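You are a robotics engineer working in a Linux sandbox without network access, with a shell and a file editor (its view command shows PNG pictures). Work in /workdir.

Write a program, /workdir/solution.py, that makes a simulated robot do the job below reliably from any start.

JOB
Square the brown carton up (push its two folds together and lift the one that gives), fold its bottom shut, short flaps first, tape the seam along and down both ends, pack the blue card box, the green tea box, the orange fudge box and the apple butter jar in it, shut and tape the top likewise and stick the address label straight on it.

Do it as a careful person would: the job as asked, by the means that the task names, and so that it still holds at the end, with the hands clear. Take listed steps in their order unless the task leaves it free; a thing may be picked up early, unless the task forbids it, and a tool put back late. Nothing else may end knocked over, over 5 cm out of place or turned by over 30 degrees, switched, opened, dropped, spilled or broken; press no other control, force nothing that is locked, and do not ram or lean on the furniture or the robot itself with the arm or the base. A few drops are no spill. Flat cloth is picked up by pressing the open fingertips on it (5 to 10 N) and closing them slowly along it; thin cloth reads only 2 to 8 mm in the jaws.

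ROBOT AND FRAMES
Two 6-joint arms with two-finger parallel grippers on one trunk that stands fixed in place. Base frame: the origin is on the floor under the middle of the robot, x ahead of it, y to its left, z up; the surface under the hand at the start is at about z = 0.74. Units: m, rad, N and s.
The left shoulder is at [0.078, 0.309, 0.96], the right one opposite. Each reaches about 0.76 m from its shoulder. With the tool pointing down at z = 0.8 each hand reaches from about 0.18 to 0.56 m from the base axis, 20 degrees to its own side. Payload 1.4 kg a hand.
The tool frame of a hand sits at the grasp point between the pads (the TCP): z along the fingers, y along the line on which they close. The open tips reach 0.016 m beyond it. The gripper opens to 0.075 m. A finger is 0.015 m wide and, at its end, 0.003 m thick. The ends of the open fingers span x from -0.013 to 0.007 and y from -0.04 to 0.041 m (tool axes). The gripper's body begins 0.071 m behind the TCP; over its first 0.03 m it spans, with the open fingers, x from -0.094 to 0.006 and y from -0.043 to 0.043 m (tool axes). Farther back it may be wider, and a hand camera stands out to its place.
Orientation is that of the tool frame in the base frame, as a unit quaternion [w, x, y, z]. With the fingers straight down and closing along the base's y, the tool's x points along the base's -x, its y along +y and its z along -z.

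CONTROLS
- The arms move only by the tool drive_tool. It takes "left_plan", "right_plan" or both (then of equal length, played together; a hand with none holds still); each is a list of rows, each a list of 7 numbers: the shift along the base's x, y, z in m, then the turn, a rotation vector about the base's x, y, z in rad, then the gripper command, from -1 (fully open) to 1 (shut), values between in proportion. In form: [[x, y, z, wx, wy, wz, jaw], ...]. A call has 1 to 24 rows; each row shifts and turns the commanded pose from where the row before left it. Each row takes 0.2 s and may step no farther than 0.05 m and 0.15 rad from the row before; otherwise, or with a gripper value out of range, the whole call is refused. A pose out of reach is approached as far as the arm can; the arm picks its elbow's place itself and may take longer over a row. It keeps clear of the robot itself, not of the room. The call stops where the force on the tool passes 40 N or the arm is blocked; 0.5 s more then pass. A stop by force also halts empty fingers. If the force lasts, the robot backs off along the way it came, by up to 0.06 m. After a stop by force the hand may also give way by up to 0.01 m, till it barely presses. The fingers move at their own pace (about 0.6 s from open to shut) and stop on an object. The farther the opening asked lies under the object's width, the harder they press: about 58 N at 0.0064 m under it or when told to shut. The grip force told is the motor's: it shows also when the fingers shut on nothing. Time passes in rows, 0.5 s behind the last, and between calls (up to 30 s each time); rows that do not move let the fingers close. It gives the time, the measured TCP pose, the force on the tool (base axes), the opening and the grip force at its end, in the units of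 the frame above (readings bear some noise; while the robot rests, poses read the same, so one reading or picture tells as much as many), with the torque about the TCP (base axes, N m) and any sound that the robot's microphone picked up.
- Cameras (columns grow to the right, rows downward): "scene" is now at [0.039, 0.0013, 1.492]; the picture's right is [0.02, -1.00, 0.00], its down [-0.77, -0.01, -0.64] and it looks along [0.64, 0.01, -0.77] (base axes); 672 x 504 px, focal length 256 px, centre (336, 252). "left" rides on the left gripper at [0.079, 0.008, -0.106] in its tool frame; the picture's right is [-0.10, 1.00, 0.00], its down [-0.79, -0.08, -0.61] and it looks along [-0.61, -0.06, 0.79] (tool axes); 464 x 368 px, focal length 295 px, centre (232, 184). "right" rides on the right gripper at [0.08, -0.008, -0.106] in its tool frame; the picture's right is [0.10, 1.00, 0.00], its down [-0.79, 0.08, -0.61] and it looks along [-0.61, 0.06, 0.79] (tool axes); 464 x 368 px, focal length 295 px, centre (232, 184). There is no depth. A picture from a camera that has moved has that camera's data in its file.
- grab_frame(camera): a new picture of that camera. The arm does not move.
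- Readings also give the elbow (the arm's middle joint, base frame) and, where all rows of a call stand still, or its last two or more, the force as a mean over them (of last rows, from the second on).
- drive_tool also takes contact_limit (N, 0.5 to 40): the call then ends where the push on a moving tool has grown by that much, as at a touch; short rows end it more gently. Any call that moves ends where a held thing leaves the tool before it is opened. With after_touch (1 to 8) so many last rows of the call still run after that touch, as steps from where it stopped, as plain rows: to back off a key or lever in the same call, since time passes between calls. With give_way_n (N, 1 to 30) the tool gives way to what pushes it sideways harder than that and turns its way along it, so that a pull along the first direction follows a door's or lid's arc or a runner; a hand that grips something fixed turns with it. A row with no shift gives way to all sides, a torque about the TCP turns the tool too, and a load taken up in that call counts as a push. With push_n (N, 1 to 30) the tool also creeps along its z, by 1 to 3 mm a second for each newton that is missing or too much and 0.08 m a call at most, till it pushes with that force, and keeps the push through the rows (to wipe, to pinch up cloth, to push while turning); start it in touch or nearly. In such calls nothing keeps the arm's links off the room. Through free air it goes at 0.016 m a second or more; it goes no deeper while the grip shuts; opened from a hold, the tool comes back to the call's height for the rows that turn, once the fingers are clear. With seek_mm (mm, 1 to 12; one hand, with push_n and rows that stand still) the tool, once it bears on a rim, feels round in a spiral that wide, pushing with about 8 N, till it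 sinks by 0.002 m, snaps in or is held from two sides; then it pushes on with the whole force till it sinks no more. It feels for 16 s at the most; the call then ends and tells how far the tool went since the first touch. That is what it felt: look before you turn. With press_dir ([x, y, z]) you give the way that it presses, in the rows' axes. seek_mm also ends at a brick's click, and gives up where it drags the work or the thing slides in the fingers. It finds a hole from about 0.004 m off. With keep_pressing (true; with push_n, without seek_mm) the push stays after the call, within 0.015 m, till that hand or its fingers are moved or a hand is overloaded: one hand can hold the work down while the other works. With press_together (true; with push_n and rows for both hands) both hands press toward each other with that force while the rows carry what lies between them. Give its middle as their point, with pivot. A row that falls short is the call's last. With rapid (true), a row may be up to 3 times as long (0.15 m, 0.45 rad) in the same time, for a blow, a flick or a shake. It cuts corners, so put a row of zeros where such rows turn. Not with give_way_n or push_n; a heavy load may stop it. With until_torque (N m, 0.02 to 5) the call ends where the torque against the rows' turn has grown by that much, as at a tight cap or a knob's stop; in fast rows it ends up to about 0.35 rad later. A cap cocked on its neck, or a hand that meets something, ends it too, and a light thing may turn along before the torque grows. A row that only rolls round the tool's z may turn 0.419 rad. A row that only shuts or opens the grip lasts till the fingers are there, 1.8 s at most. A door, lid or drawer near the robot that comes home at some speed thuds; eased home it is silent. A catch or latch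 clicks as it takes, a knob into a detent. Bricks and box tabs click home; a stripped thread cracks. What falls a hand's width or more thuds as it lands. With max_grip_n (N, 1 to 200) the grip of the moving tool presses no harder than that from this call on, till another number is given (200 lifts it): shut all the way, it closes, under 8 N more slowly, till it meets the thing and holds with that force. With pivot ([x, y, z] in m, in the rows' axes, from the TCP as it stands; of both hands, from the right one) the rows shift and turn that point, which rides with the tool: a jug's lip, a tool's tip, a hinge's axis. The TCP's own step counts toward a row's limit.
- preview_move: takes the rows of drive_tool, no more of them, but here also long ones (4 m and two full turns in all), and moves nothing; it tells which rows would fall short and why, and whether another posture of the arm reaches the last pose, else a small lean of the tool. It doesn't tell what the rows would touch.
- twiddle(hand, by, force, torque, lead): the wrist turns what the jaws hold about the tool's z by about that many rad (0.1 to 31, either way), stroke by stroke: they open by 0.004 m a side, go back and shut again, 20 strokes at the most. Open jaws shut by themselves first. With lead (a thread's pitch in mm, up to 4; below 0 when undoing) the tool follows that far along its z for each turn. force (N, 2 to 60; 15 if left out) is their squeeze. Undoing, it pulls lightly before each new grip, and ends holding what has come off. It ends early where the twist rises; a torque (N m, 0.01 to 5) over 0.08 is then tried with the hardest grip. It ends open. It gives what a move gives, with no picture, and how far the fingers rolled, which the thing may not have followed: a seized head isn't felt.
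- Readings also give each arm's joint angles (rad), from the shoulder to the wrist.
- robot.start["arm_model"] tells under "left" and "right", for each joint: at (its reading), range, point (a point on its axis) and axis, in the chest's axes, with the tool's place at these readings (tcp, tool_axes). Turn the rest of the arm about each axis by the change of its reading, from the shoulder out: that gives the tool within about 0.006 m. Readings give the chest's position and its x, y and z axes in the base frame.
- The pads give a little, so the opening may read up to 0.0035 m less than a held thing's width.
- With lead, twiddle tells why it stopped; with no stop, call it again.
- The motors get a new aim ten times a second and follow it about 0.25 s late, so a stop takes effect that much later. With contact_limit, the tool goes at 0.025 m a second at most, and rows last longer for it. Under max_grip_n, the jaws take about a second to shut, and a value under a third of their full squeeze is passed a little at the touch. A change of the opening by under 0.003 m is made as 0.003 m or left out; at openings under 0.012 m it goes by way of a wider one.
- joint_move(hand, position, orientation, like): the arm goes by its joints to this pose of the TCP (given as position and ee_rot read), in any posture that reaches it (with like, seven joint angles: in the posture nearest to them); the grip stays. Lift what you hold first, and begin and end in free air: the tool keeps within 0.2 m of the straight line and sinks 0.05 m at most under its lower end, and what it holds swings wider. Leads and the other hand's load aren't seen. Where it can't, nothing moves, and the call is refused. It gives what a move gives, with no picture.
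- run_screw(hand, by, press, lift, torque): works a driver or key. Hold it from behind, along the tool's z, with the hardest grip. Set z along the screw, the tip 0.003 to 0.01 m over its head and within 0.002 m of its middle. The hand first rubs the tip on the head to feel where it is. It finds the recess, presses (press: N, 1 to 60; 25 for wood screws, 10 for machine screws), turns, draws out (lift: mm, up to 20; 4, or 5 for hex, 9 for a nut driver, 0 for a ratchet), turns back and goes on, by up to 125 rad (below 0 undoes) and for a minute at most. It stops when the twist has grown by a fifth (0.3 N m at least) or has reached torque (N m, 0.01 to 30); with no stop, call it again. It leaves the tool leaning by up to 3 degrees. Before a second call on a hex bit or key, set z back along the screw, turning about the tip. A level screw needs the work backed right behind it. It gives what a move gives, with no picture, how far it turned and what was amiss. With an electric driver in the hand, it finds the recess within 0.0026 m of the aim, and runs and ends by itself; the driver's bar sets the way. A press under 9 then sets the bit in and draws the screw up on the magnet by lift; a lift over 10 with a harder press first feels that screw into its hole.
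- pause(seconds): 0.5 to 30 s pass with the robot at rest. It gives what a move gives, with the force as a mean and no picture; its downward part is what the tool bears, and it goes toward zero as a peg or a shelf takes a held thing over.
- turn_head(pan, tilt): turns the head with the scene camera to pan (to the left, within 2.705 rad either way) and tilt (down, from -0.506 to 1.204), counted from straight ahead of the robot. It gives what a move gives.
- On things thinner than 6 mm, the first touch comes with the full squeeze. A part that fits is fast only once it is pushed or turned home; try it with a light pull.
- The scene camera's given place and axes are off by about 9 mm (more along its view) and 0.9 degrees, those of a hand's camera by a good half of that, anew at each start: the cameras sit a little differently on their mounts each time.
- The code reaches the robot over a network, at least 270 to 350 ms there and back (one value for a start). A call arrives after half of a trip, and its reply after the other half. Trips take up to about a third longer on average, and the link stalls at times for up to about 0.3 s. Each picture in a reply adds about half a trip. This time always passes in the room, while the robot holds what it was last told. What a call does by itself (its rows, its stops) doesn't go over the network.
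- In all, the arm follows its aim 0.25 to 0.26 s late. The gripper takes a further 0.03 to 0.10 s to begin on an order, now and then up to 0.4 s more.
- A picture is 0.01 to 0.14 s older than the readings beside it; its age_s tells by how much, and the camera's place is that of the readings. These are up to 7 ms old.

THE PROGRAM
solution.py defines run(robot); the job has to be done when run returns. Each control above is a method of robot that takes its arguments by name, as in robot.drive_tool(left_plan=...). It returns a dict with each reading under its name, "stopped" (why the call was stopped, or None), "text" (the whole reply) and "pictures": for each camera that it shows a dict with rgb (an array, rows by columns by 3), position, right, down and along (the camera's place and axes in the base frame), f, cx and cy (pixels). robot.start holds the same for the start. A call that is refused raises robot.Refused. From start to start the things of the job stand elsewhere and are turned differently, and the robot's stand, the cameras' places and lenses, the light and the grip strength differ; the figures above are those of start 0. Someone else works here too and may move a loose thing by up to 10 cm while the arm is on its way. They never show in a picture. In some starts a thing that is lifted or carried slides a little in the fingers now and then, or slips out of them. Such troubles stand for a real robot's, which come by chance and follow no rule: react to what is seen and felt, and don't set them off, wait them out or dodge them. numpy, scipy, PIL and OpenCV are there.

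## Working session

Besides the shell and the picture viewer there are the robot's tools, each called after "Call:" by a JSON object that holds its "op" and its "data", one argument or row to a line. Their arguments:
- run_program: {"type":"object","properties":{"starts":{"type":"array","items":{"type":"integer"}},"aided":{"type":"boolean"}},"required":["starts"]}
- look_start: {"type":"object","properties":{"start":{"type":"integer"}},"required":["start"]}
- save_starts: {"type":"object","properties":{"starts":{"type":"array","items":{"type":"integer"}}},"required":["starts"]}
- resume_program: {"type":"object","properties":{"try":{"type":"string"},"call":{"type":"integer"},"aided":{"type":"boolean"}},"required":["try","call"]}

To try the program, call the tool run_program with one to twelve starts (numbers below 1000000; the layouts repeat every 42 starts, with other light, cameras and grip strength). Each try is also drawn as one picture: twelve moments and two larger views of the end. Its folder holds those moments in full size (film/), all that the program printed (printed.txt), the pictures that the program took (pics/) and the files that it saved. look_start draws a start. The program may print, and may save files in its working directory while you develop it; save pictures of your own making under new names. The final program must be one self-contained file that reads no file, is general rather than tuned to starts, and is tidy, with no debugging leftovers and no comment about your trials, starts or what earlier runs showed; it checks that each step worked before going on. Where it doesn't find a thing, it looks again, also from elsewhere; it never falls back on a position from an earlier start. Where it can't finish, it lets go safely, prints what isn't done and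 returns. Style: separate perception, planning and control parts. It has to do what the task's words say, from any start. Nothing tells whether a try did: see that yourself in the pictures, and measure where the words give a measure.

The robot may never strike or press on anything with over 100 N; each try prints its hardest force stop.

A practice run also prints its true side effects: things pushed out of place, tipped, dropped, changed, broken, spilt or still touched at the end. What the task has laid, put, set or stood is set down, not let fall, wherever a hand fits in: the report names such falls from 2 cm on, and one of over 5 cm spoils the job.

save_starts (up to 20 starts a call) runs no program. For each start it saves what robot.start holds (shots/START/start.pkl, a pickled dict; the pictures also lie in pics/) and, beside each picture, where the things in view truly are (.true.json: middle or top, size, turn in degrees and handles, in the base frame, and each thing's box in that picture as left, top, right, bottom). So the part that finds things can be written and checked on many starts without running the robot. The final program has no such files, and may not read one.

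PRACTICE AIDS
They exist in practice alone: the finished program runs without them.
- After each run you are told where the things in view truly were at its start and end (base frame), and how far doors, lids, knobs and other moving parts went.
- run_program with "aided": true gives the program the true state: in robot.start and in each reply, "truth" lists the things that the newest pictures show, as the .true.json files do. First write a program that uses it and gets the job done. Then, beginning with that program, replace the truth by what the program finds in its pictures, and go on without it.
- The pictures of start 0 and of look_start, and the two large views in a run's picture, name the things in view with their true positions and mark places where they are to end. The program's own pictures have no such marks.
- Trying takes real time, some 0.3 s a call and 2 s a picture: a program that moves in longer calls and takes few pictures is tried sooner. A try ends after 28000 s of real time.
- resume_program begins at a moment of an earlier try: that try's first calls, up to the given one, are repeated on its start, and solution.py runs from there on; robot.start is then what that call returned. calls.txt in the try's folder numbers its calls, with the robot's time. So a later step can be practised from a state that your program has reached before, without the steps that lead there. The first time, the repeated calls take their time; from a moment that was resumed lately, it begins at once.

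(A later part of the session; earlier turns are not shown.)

Call:
{"op": "resume_program", "data": {
  "try": "044_start19",
  "call": 140,
  "aided": true
}}

```text
start 19: the program ran to its end; ended at 298 s after 14 calls; force stops 0; side effects: care carton back bottom is still touched; care carton front bottom is still touched; tape gun is still touched; picture: runs/045_start19/film.png
truly, at the start (base frame, m): blue card box middle [0.434, 0.144, 0.75], turned -100.0 degrees; brown carton inside top [0.404, -0.172, 0.823], turned -87.0 degrees; green tea box middle [0.302, 0.18, 0.759], turned 10.0 degrees; orange fudge box middle [0.436, 0.259, 0.755], turned 123.0 degrees; apple butter jar middle [0.615, 0.021, 0.764], turned 136.0 degrees; address label middle [0.565, 0.14, 0.815], turned -90.0 degrees; brown carton left bottom flap middle [0.36, -0.144, 0.748], turned to 0.0 degrees (shut 90.0, open 0.0); brown carton front bottom flap middle [0.358, -0.174, 0.742], turned to 0.0 degrees (shut 90.0, open 0.0); brown carton left wall middle [0.447, -0.14, 0.748], turned to 2.0 degrees (shut 90.0, open 0.0); brown carton back bottom flap middle [0.364, -0.334, 0.751], turned to 0.0 degrees (shut 90.0, open 0.0); brown carton back wall middle [0.456, -0.33, 0.751], turned to 178.0 degrees (shut 90.0, open 0.0); brown carton left top flap middle [0.535, -0.136, 0.748], turned to 0.0 degrees (shut 90.0, open 0.0); brown carton front top flap middle [0.54, -0.166, 0.742], turned to 0.0 degrees (shut 90.0, open 0.0); brown carton back top flap middle [0.547, -0.326, 0.751], turned to 0.0 degrees (shut 90.0, open 0.0); red tape gun middle [0.434, -0.536, 0.769], turned 10.0 degrees; leaflet middle [0.759, -0.22, 0.873], turned -90.0 degrees
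truly, at the end (base frame, m): brown carton middle [0.349, -0.17, 0.871], turned -63.0 degrees; blue card box middle [0.434, 0.144, 0.75], turned -100.0 degrees; brown carton inside top [0.422, -0.133, 0.916], turned -63.0 degrees; green tea box middle [0.302, 0.18, 0.759], turned 10.0 degrees; orange fudge box middle [0.436, 0.259, 0.755], turned 123.0 degrees; apple butter jar middle [0.621, 0.023, 0.764], turned 136.0 degrees; address label middle [0.565, 0.14, 0.815], turned -90.0 degrees; brown carton left bottom flap middle [0.389, -0.072, 0.913], turned to 96.9 degrees (shut 90.0, open 0.0); brown carton left wall middle [0.372, -0.035, 0.871], turned to 87.9 degrees (shut 90.0, open 0.0); red tape gun middle [0.444, -0.166, 1.075], turned -170.0 degrees; brown carton back bottom flap middle [0.461, -0.119, 0.922], turned to 90.5 degrees (shut 90.0, open 0.0); brown carton front bottom flap middle [0.385, -0.151, 0.922], turned to 90.5 degrees (shut 90.0, open 0.0); brown carton back wall middle [0.497, -0.1, 0.871], turned to 92.0 degrees (shut 90.0, open 0.0); brown carton right bottom flap middle [0.457, -0.198, 0.913], turned to 97.4 degrees (shut 90.0, open 0.0); brown carton left top flap middle [0.373, -0.036, 0.784], turned to 1.3 degrees (shut 90.0, open 0.0); brown carton back top flap middle [0.497, -0.1, 0.78], turned to 0.8 degrees (shut 90.0, open 0.0)
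truly, parts that move: brown carton left bottom flap turns from 90 (shut) to 0 (open) degrees: 0 at the start, 0 to 96.9 on the way, 96.9 at the end; brown carton front bottom flap turns from 90 (shut) to 0 (open) degrees: 0 at the start, 0 to 90.5 on the way, 90.5 at the end; brown carton left wall turns from 90 (shut) to 0 (open) degrees: 2 at the start, 2 to 87.9 on the way, 87.9 at the end; brown carton back bottom flap turns from 90 (shut) to 0 (open) degrees: 0 at the start, 0 to 90.5 on the way, 90.5 at the end; brown carton back wall turns from 90 (shut) to 0 (open) degrees: 178 at the start, 92 to 178 on the way, 92 at the end; brown carton left top flap turns from 90 (shut) to 0 (open) degrees: 0 at the start, 0 to 1.3 on the way, 1.3 at the end; brown carton front top flap turns from 90 (shut) to 0 (open) degrees: 0 at the start, 0 to 0.4 on the way, 0.4 at the end; brown carton back top flap turns from 90 (shut) to 0 (open) degrees: 0 at the start, 0 to 0.8 on the way, 0.8 at the end
   BOX [ 423 -135  871] top [-0. -0. -1.] left [-0.44  0.9  -0.  ] 9 bbf=90 fbf=90 lbf=96 lw=87 rbf=97
   BOX [ 423 -135  871] top [-0. -0. -1.] left [-0.44  0.9  -0.  ] 9 bbf=90 fbf=90 lbf=96 lw=87 rbf=97
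   true [  -4 -173  -46] el 94 w [-1.    0.01  0.05]
282s roller [   2 -121  -54] want (-0.127, -0.055, 92) el 93 F [ 2.  -5.1 -2.9]
   BOX [ 423 -135  871] top [-0. -0. -1.] left [-0.44  0.9   0.  ] 9 bbf=90 fbf=90 lbf=96 lw=87 rbf=97
   true [  -1 -129  -55] el 94 w [-1.   -0.    0.06]
285s roller [  12 -121   -1] want (-0.127, -0.02, 92) el 92 F [-0.2 -1.9 -6.1]
   BOX [ 423 -135  871] top [-0. -0. -1.] left [-0.44  0.9   0.  ] 9 bbf=90 fbf=90 lbf=96 lw=87 rbf=97
   true [   9 -128   -4] el 93 w [-1.   -0.01  0.01]
288s roller [  17 -121   53] want (-0.127, 0.025, 92) el 91 F [-3.1  2.2 -7.6]
   BOX [ 423 -135  871] top [-0. -0. -1.] left [-0.44  0.9   0.  ] 9 bbf=90 fbf=90 lbf=96 lw=87 rbf=97
   true [  14 -125   52] el 92 w [-1.   -0.02 -0.01]
292s roller [ -8 -55  15] want (-0.09, 0.018, 90) el 95 F [-0.9  1.2 -1.2]
   BOX [ 422 -135  871] top [ 0.  0. -1.] left [-0.44  0.9   0.  ] 9 bbf=90 fbf=90 lbf=96 lw=87
   true [-10 -61  15] el 96 w [-0.99 -0.05  0.09]
  SND heard: rip
295s roller [-5 -9 16] want (-0.04, 0.016, 88) el 92 F [ 0.5 -0.6  0.6]
   BOX [ 423 -135  871] top [-0. -0. -1.] left [-0.44  0.9   0.  ] 9 bbf=90 fbf=90 lbf=96 lw=87 rbf=97
   true [ -8 -20  14] el 92 w [-1.   -0.05  0.08]
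  SND heard: rip
298s roller [-3 30 18] want (0.0, 0.016, 88) el 92 F [ 0.9 -1.4  1. ]
   BOX [ 423 -135  871] top [-0. -0. -1.] left [-0.44  0.9   0.  ] 9 bbf=90 fbf=90 lbf=96 lw=87 rbf=97
   true [-9 15 14] el 91 w [-1.   -0.05  0.09]
```

```bash
cd /workdir && python3 sc.py 045 4 340 120 490 230 3 2
```

```text
(no output)
```

View /workdir/v/a.png

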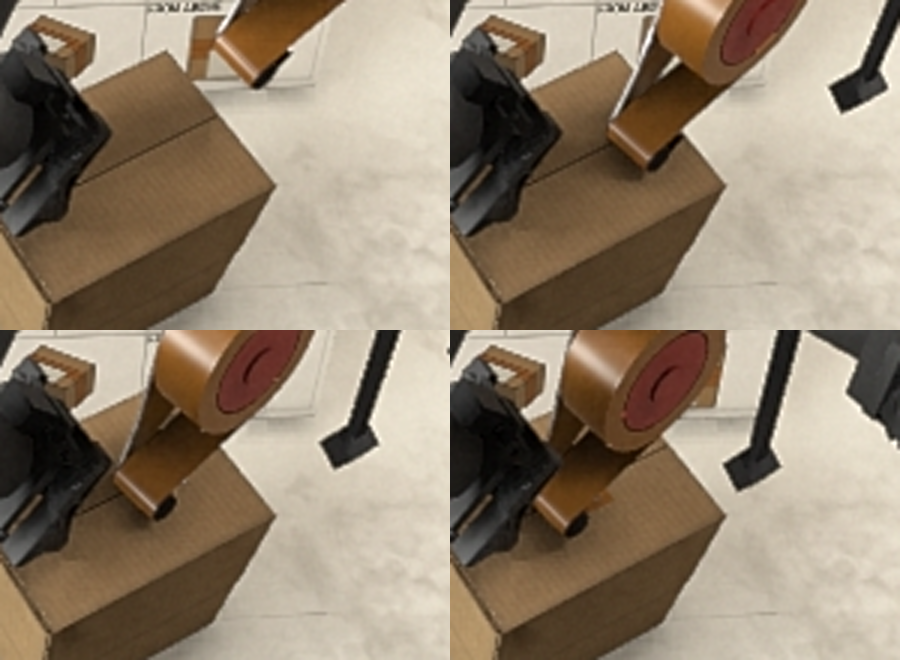

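```bash
cd /workdir
cat >> s3.py <<'E'
def gfollow(b,c,W,pts,X,every=2,seg=.008):
    """pts: y,z,el,normal angle (0=+y,-90=down),force"""
    P=[]
    for a,e in zip(pts,pts[1:]):
        a,e=V(*a),V(*e); n=int(max(np.linalg.norm((e-a)[:2])/seg,abs(e[2]-a[2])/3))+1; P+=[a+(e-a)*k/n for k in range(1,n+1)]
    for i in range(0,len(P),every):
        rows=[]
        for y,z,el,na,F in P[i:i+every]:
            n=W@V(0,np.cos(np.radians(na)),np.sin(np.radians(na))); p=c+W@V(0,y,z)
            rows.append(b.ff(Rr,gun_t(p,gunR(W[:,1],el)),n*F+X,at=ROLLER))
        b.rows({Rr:b.path(Rr,rows,step=.04)})
        e=p-roller(b)
        if F>0: e-=n*(e@n)
        K=b.stiff(Rr,ROLLER)
        if F>0:
            B=np.c_[W[:,0],np.cross(W[:,0],n)]; Kt=B.T@K@B; X=X+.6*B@Kt@B.T@e
        else: X=X+.6*K@e
        X*=min(1,6/np.linalg.norm(X))
    print('%.0fs roller'%b.r['time'],np.round(W.T@(roller(b)-c)*1000).astype(int),'want',pts[-1][:3],'X',np.round(W.T@X,1))
    return X
E
cat s2.py s3.py > e.py; cat >> e.py <<'E'
def run(robot):
    b=Bot(robot); b.load[Rr]=GLOAD
    c,W=stand_pose(b); c=c-rep(b); X=V(0,0,0)
    X=gfollow(b,c,W,[(.015,.015,90,-90,4),(.015,.015,90,-90,6)],X)
    b.go(L,b.p(L)+W@V(0,.02,.06),b.R(L),step=.01); b.go(L,*T([.33,.25,1.0],Ry(-20)@DOWN),quiet=1); rep(b)
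    X=gfollow(b,c,W,[(.015,.015,90,-90,5),(.105,.015,50,-90,5)],X); rep(b)
    X=gfollow(b,c,W,[(.105,.015,50,-90,0),(.125,.018,45,-45,0),(.133,0,45,0,0),(.133,-.07,45,0,0)],X); rep(b)
    X=gfollow(b,c,W,[(.133,-.07,45,0,0),(.135,-.07,75,0,0)],X); rep(b)
    X=gfollow(b,c,W,[(.135,-.07,75,0,0),(.19,-.07,75,0,0)],X); rep(b)
E
./mk.sh e.py 045 154;  python3 dry.py 045
```

```text
dry ok 28 calls 16 s154 298.1 s grab_frame
call 13 X=gfollow(b,c,W,[(.105,.015,50,-90,0),(.125,.018,45,-45,0),(.133,0,45, {'arms': np.float64(0.01)}
call 14 X=gfollow(b,c,W,[(.105,.015,50,-90,0),(.125,.018,45,-45,0),(.133,0,45, {'arms': np.float64(0.008)}
call 15 X=gfollow(b,c,W,[(.105,.015,50,-90,0),(.125,.018,45,-45,0),(.133,0,45, {'arms': np.float64(0.012)}
```

```bash
cd /workdir && sed -i 's/T(\[.33,.25,1.0\]/T([.33,.34,1.0]/' e.py && ./mk.sh e.py 045 154
```

```text
154 298.1 s grab_frame
```

Call:
{"op": "resume_program", "data": {
  "try": "045_start19",
  "call": 154,
  "aided": true
}}

```text
start 19: the program ran to its end; ended at 342 s after 35 calls; force stops 0; side effects: tape gun is still touched; picture: runs/046_start19/film.png
truly, at the start (base frame, m): blue card box middle [0.434, 0.144, 0.75], turned -100.0 degrees; brown carton inside top [0.404, -0.172, 0.823], turned -87.0 degrees; green tea box middle [0.302, 0.18, 0.759], turned 10.0 degrees; orange fudge box middle [0.436, 0.259, 0.755], turned 123.0 degrees; apple butter jar middle [0.615, 0.021, 0.764], turned 136.0 degrees; address label middle [0.565, 0.14, 0.815], turned -90.0 degrees; brown carton left bottom flap middle [0.36, -0.144, 0.748], turned to 0.0 degrees (shut 90.0, open 0.0); brown carton front bottom flap middle [0.358, -0.174, 0.742], turned to 0.0 degrees (shut 90.0, open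 0.0); brown carton left wall middle [0.447, -0.14, 0.748], turned to 2.0 degrees (shut 90.0, open 0.0); brown carton back bottom flap middle [0.364, -0.334, 0.751], turned to 0.0 degrees (shut 90.0, open 0.0); brown carton back wall middle [0.456, -0.33, 0.751], turned to 178.0 degrees (shut 90.0, open 0.0); brown carton left top flap middle [0.535, -0.136, 0.748], turned to 0.0 degrees (shut 90.0, open 0.0); brown carton front top flap middle [0.54, -0.166, 0.742], turned to 0.0 degrees (shut 90.0, open 0.0); brown carton back top flap middle [0.547, -0.326, 0.751], turned to 0.0 degrees (shut 90.0, open 0.0); red tape gun middle [0.434, -0.536, 0.769], turned 10.0 degrees; leaflet middle [0.759, -0.22, 0.873], turned -90.0 degrees
truly, at the end (base frame, m): brown carton middle [0.367, -0.204, 0.871], turned -62.0 degrees; blue card box middle [0.434, 0.144, 0.75], turned -100.0 degrees; brown carton inside top [0.439, -0.165, 0.916], turned -62.0 degrees; green tea box middle [0.302, 0.18, 0.759], turned 10.0 degrees; orange fudge box middle [0.436, 0.259, 0.755], turned 123.0 degrees; apple butter jar middle [0.621, 0.023, 0.764], turned 136.0 degrees; red tape gun middle [0.359, 0.03, 1.001], turned -68.0 degrees; brown carton left bottom flap middle [0.405, -0.105, 0.914], turned to 96.6 degrees (shut 90.0, open 0.0); brown carton left wall middle [0.387, -0.069, 0.871], turned to 88.0 degrees (shut 90.0, open 0.0); brown carton back bottom flap middle [0.478, -0.15, 0.922], turned to 90.5 degrees (shut 90.0, open 0.0); brown carton front bottom flap middle [0.403, -0.185, 0.922], turned to 90.4 degrees (shut 90.0, open 0.0); brown carton back wall middle [0.513, -0.131, 0.871], turned to 92.0 degrees (shut 90.0, open 0.0); brown carton right bottom flap middle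 [0.475, -0.23, 0.913], turned to 97.3 degrees (shut 90.0, open 0.0); label feeder middle [0.591, 0.14, 0.777], turned -90.0 degrees
truly, parts that move: brown carton left bottom flap turns from 90 (shut) to 0 (open) degrees: 0 at the start, 0 to 96.9 on the way, 96.6 at the end; brown carton front bottom flap turns from 90 (shut) to 0 (open) degrees: 0 at the start, 0 to 90.5 on the way, 90.4 at the end; brown carton left wall turns from 90 (shut) to 0 (open) degrees: 2 at the start, 2 to 88 on the way, 88 at the end; brown carton back bottom flap turns from 90 (shut) to 0 (open) degrees: 0 at the start, 0 to 90.5 on the way, 90.5 at the end; brown carton back wall turns from 90 (shut) to 0 (open) degrees: 178 at the start, 92 to 178 on the way, 92 at the end; brown carton left top flap turns from 90 (shut) to 0 (open) degrees: 0 at the start, 0 to 1.3 on the way, 1.3 at the end; brown carton front top flap turns from 90 (shut) to 0 (open) degrees: 0 at the start, 0 to 0.7 on the way, 0.7 at the end; brown carton back top flap turns from 90 (shut) to 0 (open) degrees: 0 at the start, 0 to 0 on the way, 0 at the end
   BOX [ 423 -135  871] top [-0.  0. -1.] left [-0.44  0.9   0.  ] 9 bbf=90 fbf=90 lbf=96 lw=87 rbf=97
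   BOX [ 423 -135  871] top [-0.  0. -1.] left [-0.44  0.9   0.  ] 9 bbf=90 fbf=90 lbf=96 lw=87 rbf=97
   true [-9 15 14] el 91 w [-1.   -0.05  0.09]
300s roller [-4 17 13] want (0.015, 0.015, 90) X [0.9 0.  0. ]
305s l tip [389 -61 986] err [ 1  0 -1] 0.2deg push [-0.5  0.2  0.4] g54.2
   BOX [ 422 -130  871] top [-0.  0. -1.] left [-0.47  0.88  0.  ] 9 bbf=90 fbf=90 lbf=96 lw=88 rbf=97
   true [-4 14 16] el 90 w [-1.    0.03  0.08]
  SND heard: rip
  SND heard: rip
317s roller [  2 111   5] want (0.105, 0.015, 50) X [ 2.1 -1.1 -0. ]
   BOX [ 422 -130  871] top [-0. -0. -1.] left [-0.47  0.88  0.  ] 7 bbf=90 fbf=90 lbf=96 lw=88 rbf=97
   true [15 97 16] el 47 w [-1.    0.05  0.03]
  SND heard: snap
328s roller [  0 133 -70] want (0.133, -0.07, 45) X [ 0.5 -1.1 -1. ]
   BOX [ 424 -134  871] top [-0.01  0.   -1.  ] left [-0.46  0.89  0.  ] 9 bbf=90 fbf=90 lbf=96 lw=88 rbf=97
   true [ 22 125 -59] el 41 w [-1.    0.03 -0.01]
336s roller [  0 135 -70] want (0.135, -0.07, 75) X [-0.2 -0.6 -0.8]
   BOX [ 440 -168  871] top [-0. -0. -1.] left [-0.46  0.89  0.  ] 7 bbf=90 fbf=90 lbf=96 lw=88 rbf=97
   true [ 13 163 -70] el 71 w [-1.    0.04  0.03]
341s roller [  0 190 -70] want (0.19, -0.07, 75) X [-0.2 -0.3 -0.3]
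   BOX [ 440 -168  871] top [-0. -0. -1.] left [-0.46  0.89  0.  ] 7 bbf=90 fbf=90 lbf=96 lw=88 rbf=97
   true [ 18 214 -70] el 71 w [-1.    0.03  0.01]
```

```bash
cd /workdir && python3 sc.py 046 5 270 130 450 270 2.4 3
```

```text
(no output)
```

View /workdir/v/a.png

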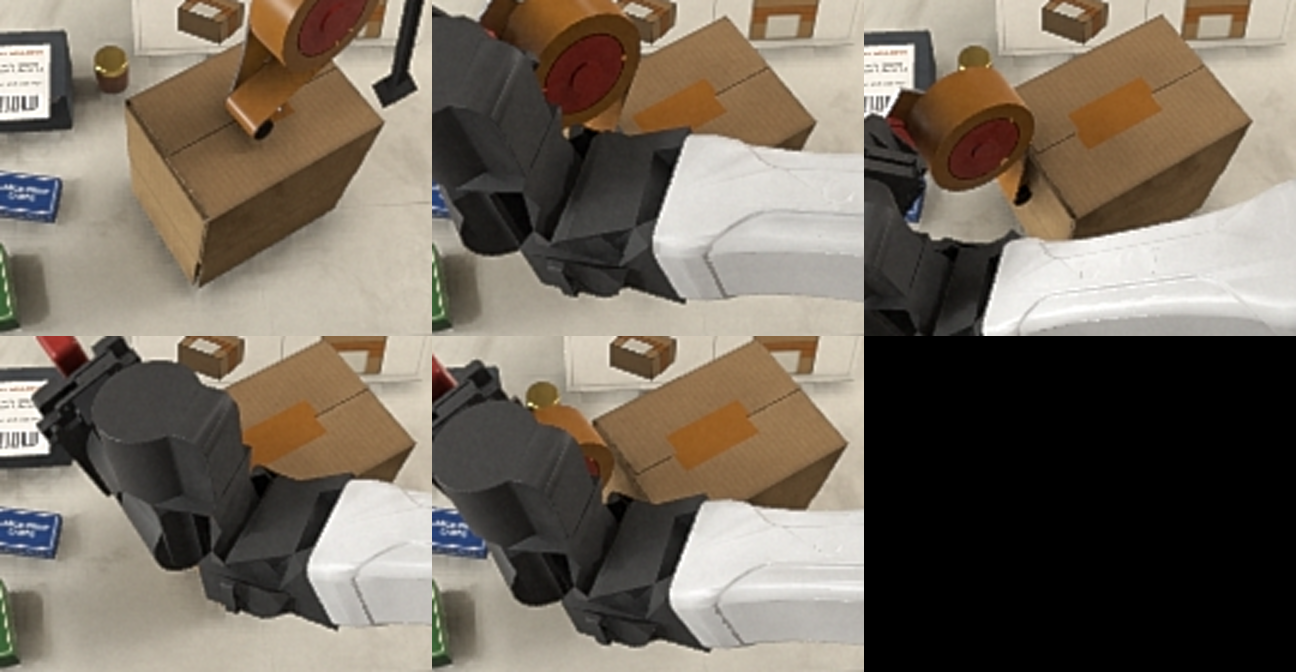

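```bash
cd /workdir && cat > tl.py <<'E'
from lib import *
import sys,glob
exec(open('s3.py').read())
C=pickle.load(open(glob.glob('runs/%s_*/calls.pkl'%sys.argv[1])[0],'rb')); c=V(*map(float,sys.argv[2].split(','))); W=Rz(float(sys.argv[3]))
for cmd,r,j in C[int(sys.argv[4]):int(sys.argv[5])]:
    R=q2R(r['right_ee_rot']); p=V(*r['right_position'])+R@ROLLER; u=W.T@(R@GR.T)[:,0]
    print(r['time'],np.round(W.T@(p-c)*1000).astype(int),'el %.0f'%np.degrees(np.arctan2(-u[2],-u[1])),np.round(W.T@r['right_force'],1),[v for k,v in r.items() if 'heard' in k or 'sound' in k])
E
python3 tl.py 046 .422,-.130,.922 28 3 22; python3 crop.py $(ls runs/046_start19/pics/*scene.png | tail -3 | head -1) v/a.png 290 150 410 240 7
```

```text
309.6 [12 33 26] el 85 [-1.2 -1.  -1.3] []
310.8 [11 47 25] el 79 [ 0.4 -1.1  1.4] ['rip']
312.1 [11 62 24] el 73 [-5.1 -2.8 -3.9] ['rip']
313.3 [11 74 22] el 67 [-0.3 -1.2 -0.7] []
314.5 [14 90 21] el 62 [-4.4 -3.6 -4. ] []
315.8 [ 15 101  19] el 57 [-2.3 -0.7 -6.5] []
317.1 [ 16 117  17] el 51 [-4.4 -5.3 -4.8] []
318.9 [ 20 125  34] el 48 [ 0.2 -2.7 -2.3] []
320.3 [ 19 136  27] el 46 [-4.4 -5.3 -6.7] []
321.5 [ 17 140  14] el 46 [ 4.8  3.3 -1.9] []
322.9 [ 17 142  -2] el 46 [-0.4 -0.3 -1.9] []
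324.1 [ 15 140 -20] el 46 [ 0.9  0.6 -2.7] []
325.3 [ 14 140 -34] el 46 [ 0.2 -0.7 -2.2] []
326.7 [ 14 139 -50] el 46 [ 0.4  0.7 -2. ] []
327.8 [ 14 139 -59] el 46 [-0.5  1.  -3.1] ['snap']
329.6 [ 15 139 -60] el 51 [ 2.5  2.2 -4.7] []
330.9 [ 15 139 -58] el 56 [ 6.2  5.3 -3.8] []
332.2 [ 17 139 -57] el 61 [ 2.1  2.2 -4.1] []
333.4 [ 15 140 -58] el 67 [ 3.3  3.8 -3.9] []
```

View /workdir/v/a.png

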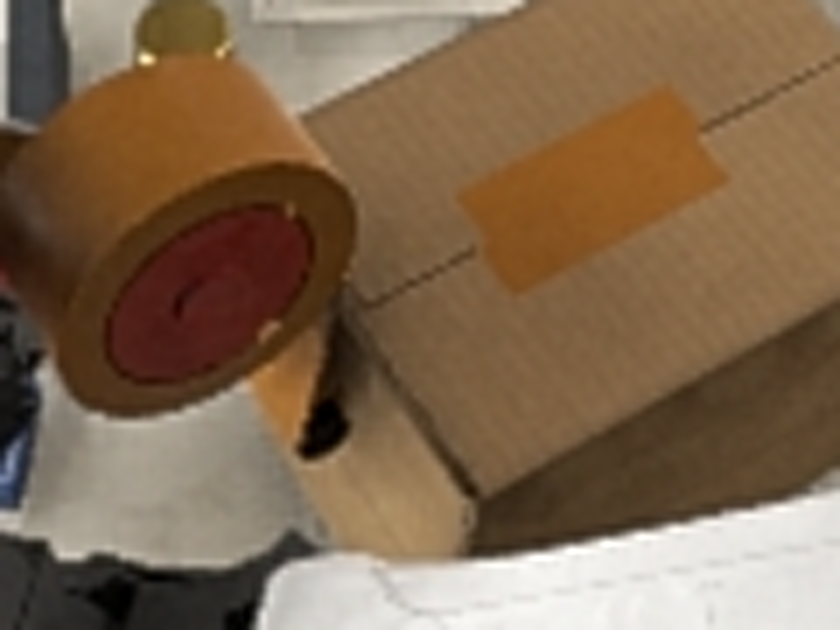

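```bash
cd /workdir
cat >> s3.py <<'E'
def gfollow(b,c,W,pts,X,every=2,seg=.007,log=False):
    """pts: y,z,el,normal angle (0=+y,-90=down),force"""
    P=[]
    for a,e in zip(pts,pts[1:]):
        a,e=V(*a),V(*e); n=int(max(np.linalg.norm((e-a)[:2])/seg,abs(e[2]-a[2])/3,abs(e[4]-a[4])/1.5))+1; P+=[a+(e-a)*k/n for k in range(1,n+1)]
    for i in range(0,len(P),every):
        rows=[]
        for y,z,el,na,F in P[i:i+every]:
            n=W@V(0,np.cos(np.radians(na)),np.sin(np.radians(na))); p=c+W@V(0,y,z)
            if F>0: p=p+n*np.clip((roller(b)-p)@n,-.015,.015); X=X-n*(X@n)
            rows.append(b.ff(Rr,gun_t(p,gunR(W[:,1],el)),n*F+X,at=ROLLER))
        r=b.rows({Rr:b.path(Rr,rows,step=.04)})
        e=p-roller(b); K=b.stiff(Rr,ROLLER)
        if F>0:
            B=np.c_[W[:,0],np.cross(W[:,0],n)]; X=X+.6*B@np.linalg.solve(B.T@np.linalg.inv(K)@B,B.T@e)
        else: X=X+.6*K@e
        X*=min(1,5/np.linalg.norm(X))
        if log: print(np.round(W.T@(roller(b)-c)*1000).astype(int)[1:],'%.0f'%el,r.get('heard') or '',end='; ')
    print('%.0fs roller'%b.r['time'],np.round(W.T@(roller(b)-c)*1000).astype(int),'X',np.round(W.T@X,1))
    return X
E
python3 - <<'E'
import pickle
C=pickle.load(open('runs/046_start19/calls.pkl','rb')); print([k for k in C[4][1] if 'left' not in k and 'right' not in k])
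s=open('lib.py').read()
s=s.replace("            for l in r['text'].split('\\n'):\n                if 'sound' in l.lower() or 'heard' in l.lower(): print('  SND',l[:150])\n","            if r.get('heard') not in(None,'rip'): print('  SND',r['heard'])\n")
open('lib.py','w').write(s)
s=open('dry.py').read()
s=s.replace("d=ball_dist(*[arm_balls(h,s.q[h],s.g[h]) for h in ARM])","""B=[arm_balls(h,s.q[h],s.g[h]) for h in ARM]
            if 'GR' in G:
                p,R=ARM[Rr].fk(s.q[Rr]); gb=np.array([(0,0,0,.028),(-.05,.02,0,.03),(-.117,.056,0,.062)]+[(u,.0325,0,.02) for u in(-.19,-.23,-.28)])
                B[1]=np.vstack([B[1],np.c_[p+(gb[:,:3]-G['GP'])@G['GR']@R.T,gb[:,3]]])
            d=ball_dist(*B)""").replace("runpy.run_path('/workdir/solution.py')['run'](m)","G=runpy.run_path('/workdir/solution.py'); G['run'](m)")
open('dry.py','w').write(s)
E
cat s2.py s3.py > e.py; cat >> e.py <<'E'
def run(robot):
    b=Bot(robot); b.load[Rr]=GLOAD
    c,W=stand_pose(b); c0=c; c=c-rep(b); X=V(0,0,0)
    X=gfollow(b,c,W,[(-.17,-.045,92,0,0),(-.13,-.055,92,0,0),(-.127,-.055,92,0,5),(-.127,0,92,0,5)],X,log=True); rep(b)
    X=gfollow(b,c,W,[(-.127,0,92,0,3),(-.123,.010,92,-45,3),(-.113,.014,92,-90,4),(-.10,.014,90,-90,6),(-.02,.014,90,-90,6)],X,log=True); rep(b)
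    R=W@Rz(-35)@Rx(-35)@Rz(-90)@DOWN; p=c0+W@V(.065,.07,0)
    b.go(L,b.p(L)+W@V(0,.0,.03),b.R(L),step=.01,quiet=1); b.go(L,*T(p+[0,0,.03],R,1),quiet=1); b.go(L,*b.ff(L,T(p,R,1),[0,0,-18]),step=.006)
    X=gfollow(b,c,W,[(-.02,.014,90,-90,6),(.105,.014,48,-90,6)],X,log=True); rep(b)
    X=gfollow(b,c,W,[(.105,.014,48,-90,5),(.123,.01,45,-135,3),(.127,0,45,-180,4),(.127,-.04,45,-180,5)],X,log=True); rep(b)
    X=gfollow(b,c,W,[(.127,-.04,45,-180,5),(.127,-.08,45,-180,5)],X,log=True); rep(b)
E
./mk.sh e.py 044 140;  python3 dry.py 044 2
```

```text
['stopped', 'time', 'chest position', 'chest axes', 'head pan, tilt', 'heard', 'truth']
dry ok 39 calls 23 s140 278.3 s grab_frame
call 19 b.go(L,b.p(L)+W@V(0,.0,.03),b.R(L),step=.01,quiet=1); b.go(L,*T(p+[0,0 {'arms': np.float64(0.002)}
call 20 b.go(L,b.p(L)+W@V(0,.0,.03),b.R(L),step=.01,quiet=1); b.go(L,*T(p+[0,0 {'arms': np.float64(0.009), 'left ik': (array([ 0.512, -0.103,  1.067]), array([ 0.55,  0.93,  0.43,  1.1 ,  0.68, -0.92]), np.float64(0.033))}
call 21 b.go(L,b.p(L)+W@V(0,.0,.03),b.R(L),step=.01,quiet=1); b.go(L,*T(p+[0,0 {'left ik': (array([ 0.485, -0.063,  0.96 ]), array([ 0.54,  1.02,  0.5 ,  1.27,  0.79, -1.  ]), np.float64(0.011))}
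call 26 X=gfollow(b,c,W,[(-.02,.014,90,-90,6),(.105,.014,48,-90,6)],X,log=True {'arms': np.float64(0.006)}
call 27 X=gfollow(b,c,W,[(-.02,.014,90,-90,6),(.105,.014,48,-90,6)],X,log=True {'arms': np.float64(0.004)}
call 28 X=gfollow(b,c,W,[(-.02,.014,90,-90,6),(.105,.014,48,-90,6)],X,log=True {'arms': np.float64(0.005)}
call 29 X=gfollow(b,c,W,[(-.02,.014,90,-90,6),(.105,.014,48,-90,6)],X,log=True {'arms': np.float64(-0.003)}
call 30 X=gfollow(b,c,W,[(-.02,.014,90,-90,6),(.105,.014,48,-90,6)],X,log=True {'arms': np.float64(-0.018)}
call 31 X=gfollow(b,c,W,[(.105,.014,48,-90,5),(.123,.01,45,-135,3),(.127,0,45, {'arms': np.float64(-0.025)}
call 32 X=gfollow(b,c,W,[(.105,.014,48,-90,5),(.123,.01,45,-135,3),(.127,0,45, {'arms': np.float64(-0.029)}
call 33 X=gfollow(b,c,W,[(.105,.014,48,-90,5),(.123,.01,45,-135,3),(.127,0,45, {'arms': np.float64(-0.029)}
call 34 X=gfollow(b,c,W,[(.105,.014,48,-90,5),(.123,.01,45,-135,3),(.127,0,45, {'arms': np.float64(-0.023)}
call 35 X=gfollow(b,c,W,[(.105,.014,48,-90,5),(.123,.01,45,-135,3),(.127,0,45, {'arms': np.float64(-0.013)}
call 36 X=gfollow(b,c,W,[(.105,.014,48,-90,5),(.123,.01,45,-135,3),(.127,0,45, {'arms': np.float64(-0.007)}
call 37 X=gfollow(b,c,W,[(.127,-.04,45,-180,5),(.127,-.08,45,-180,5)],X,log=Tr {'arms': np.float64(0.0)}
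call 38 X=gfollow(b,c,W,[(.127,-.04,45,-180,5),(.127,-.08,45,-180,5)],X,log=Tr {'arms': np.float64(0.004)}
call 39 X=gfollow(b,c,W,[(.127,-.04,45,-180,5),(.127,-.08,45,-180,5)],X,log=Tr {'arms': np.float64(0.011)}
```

```bash
cd /workdir; ls; wc -l *.py
```

```text
__pycache__
aik.py
crop.py
dev.py
dry.py
e.py
e_pin.py
fl.py
fr.py
gs.py
hm.py
kin.py
lay.py
lib.py
mk.sh
mont.py
pics
runs
s1.py
s2.py
s3.py
sc.py
shots
solution.py
start0
tab.py
tl.py
v
vis.py
   15 aik.py
    5 crop.py
    6 dev.py
   41 dry.py
  140 e.py
   33 e_pin.py
   20 fl.py
   14 fr.py
   23 gs.py
   15 hm.py
   46 kin.py
   18 lay.py
  214 lib.py
   11 mont.py
   49 s1.py
   46 s2.py
   84 s3.py
    6 sc.py
  357 solution.py
   16 tab.py
    7 tl.py
   20 vis.py
 1186 total
```

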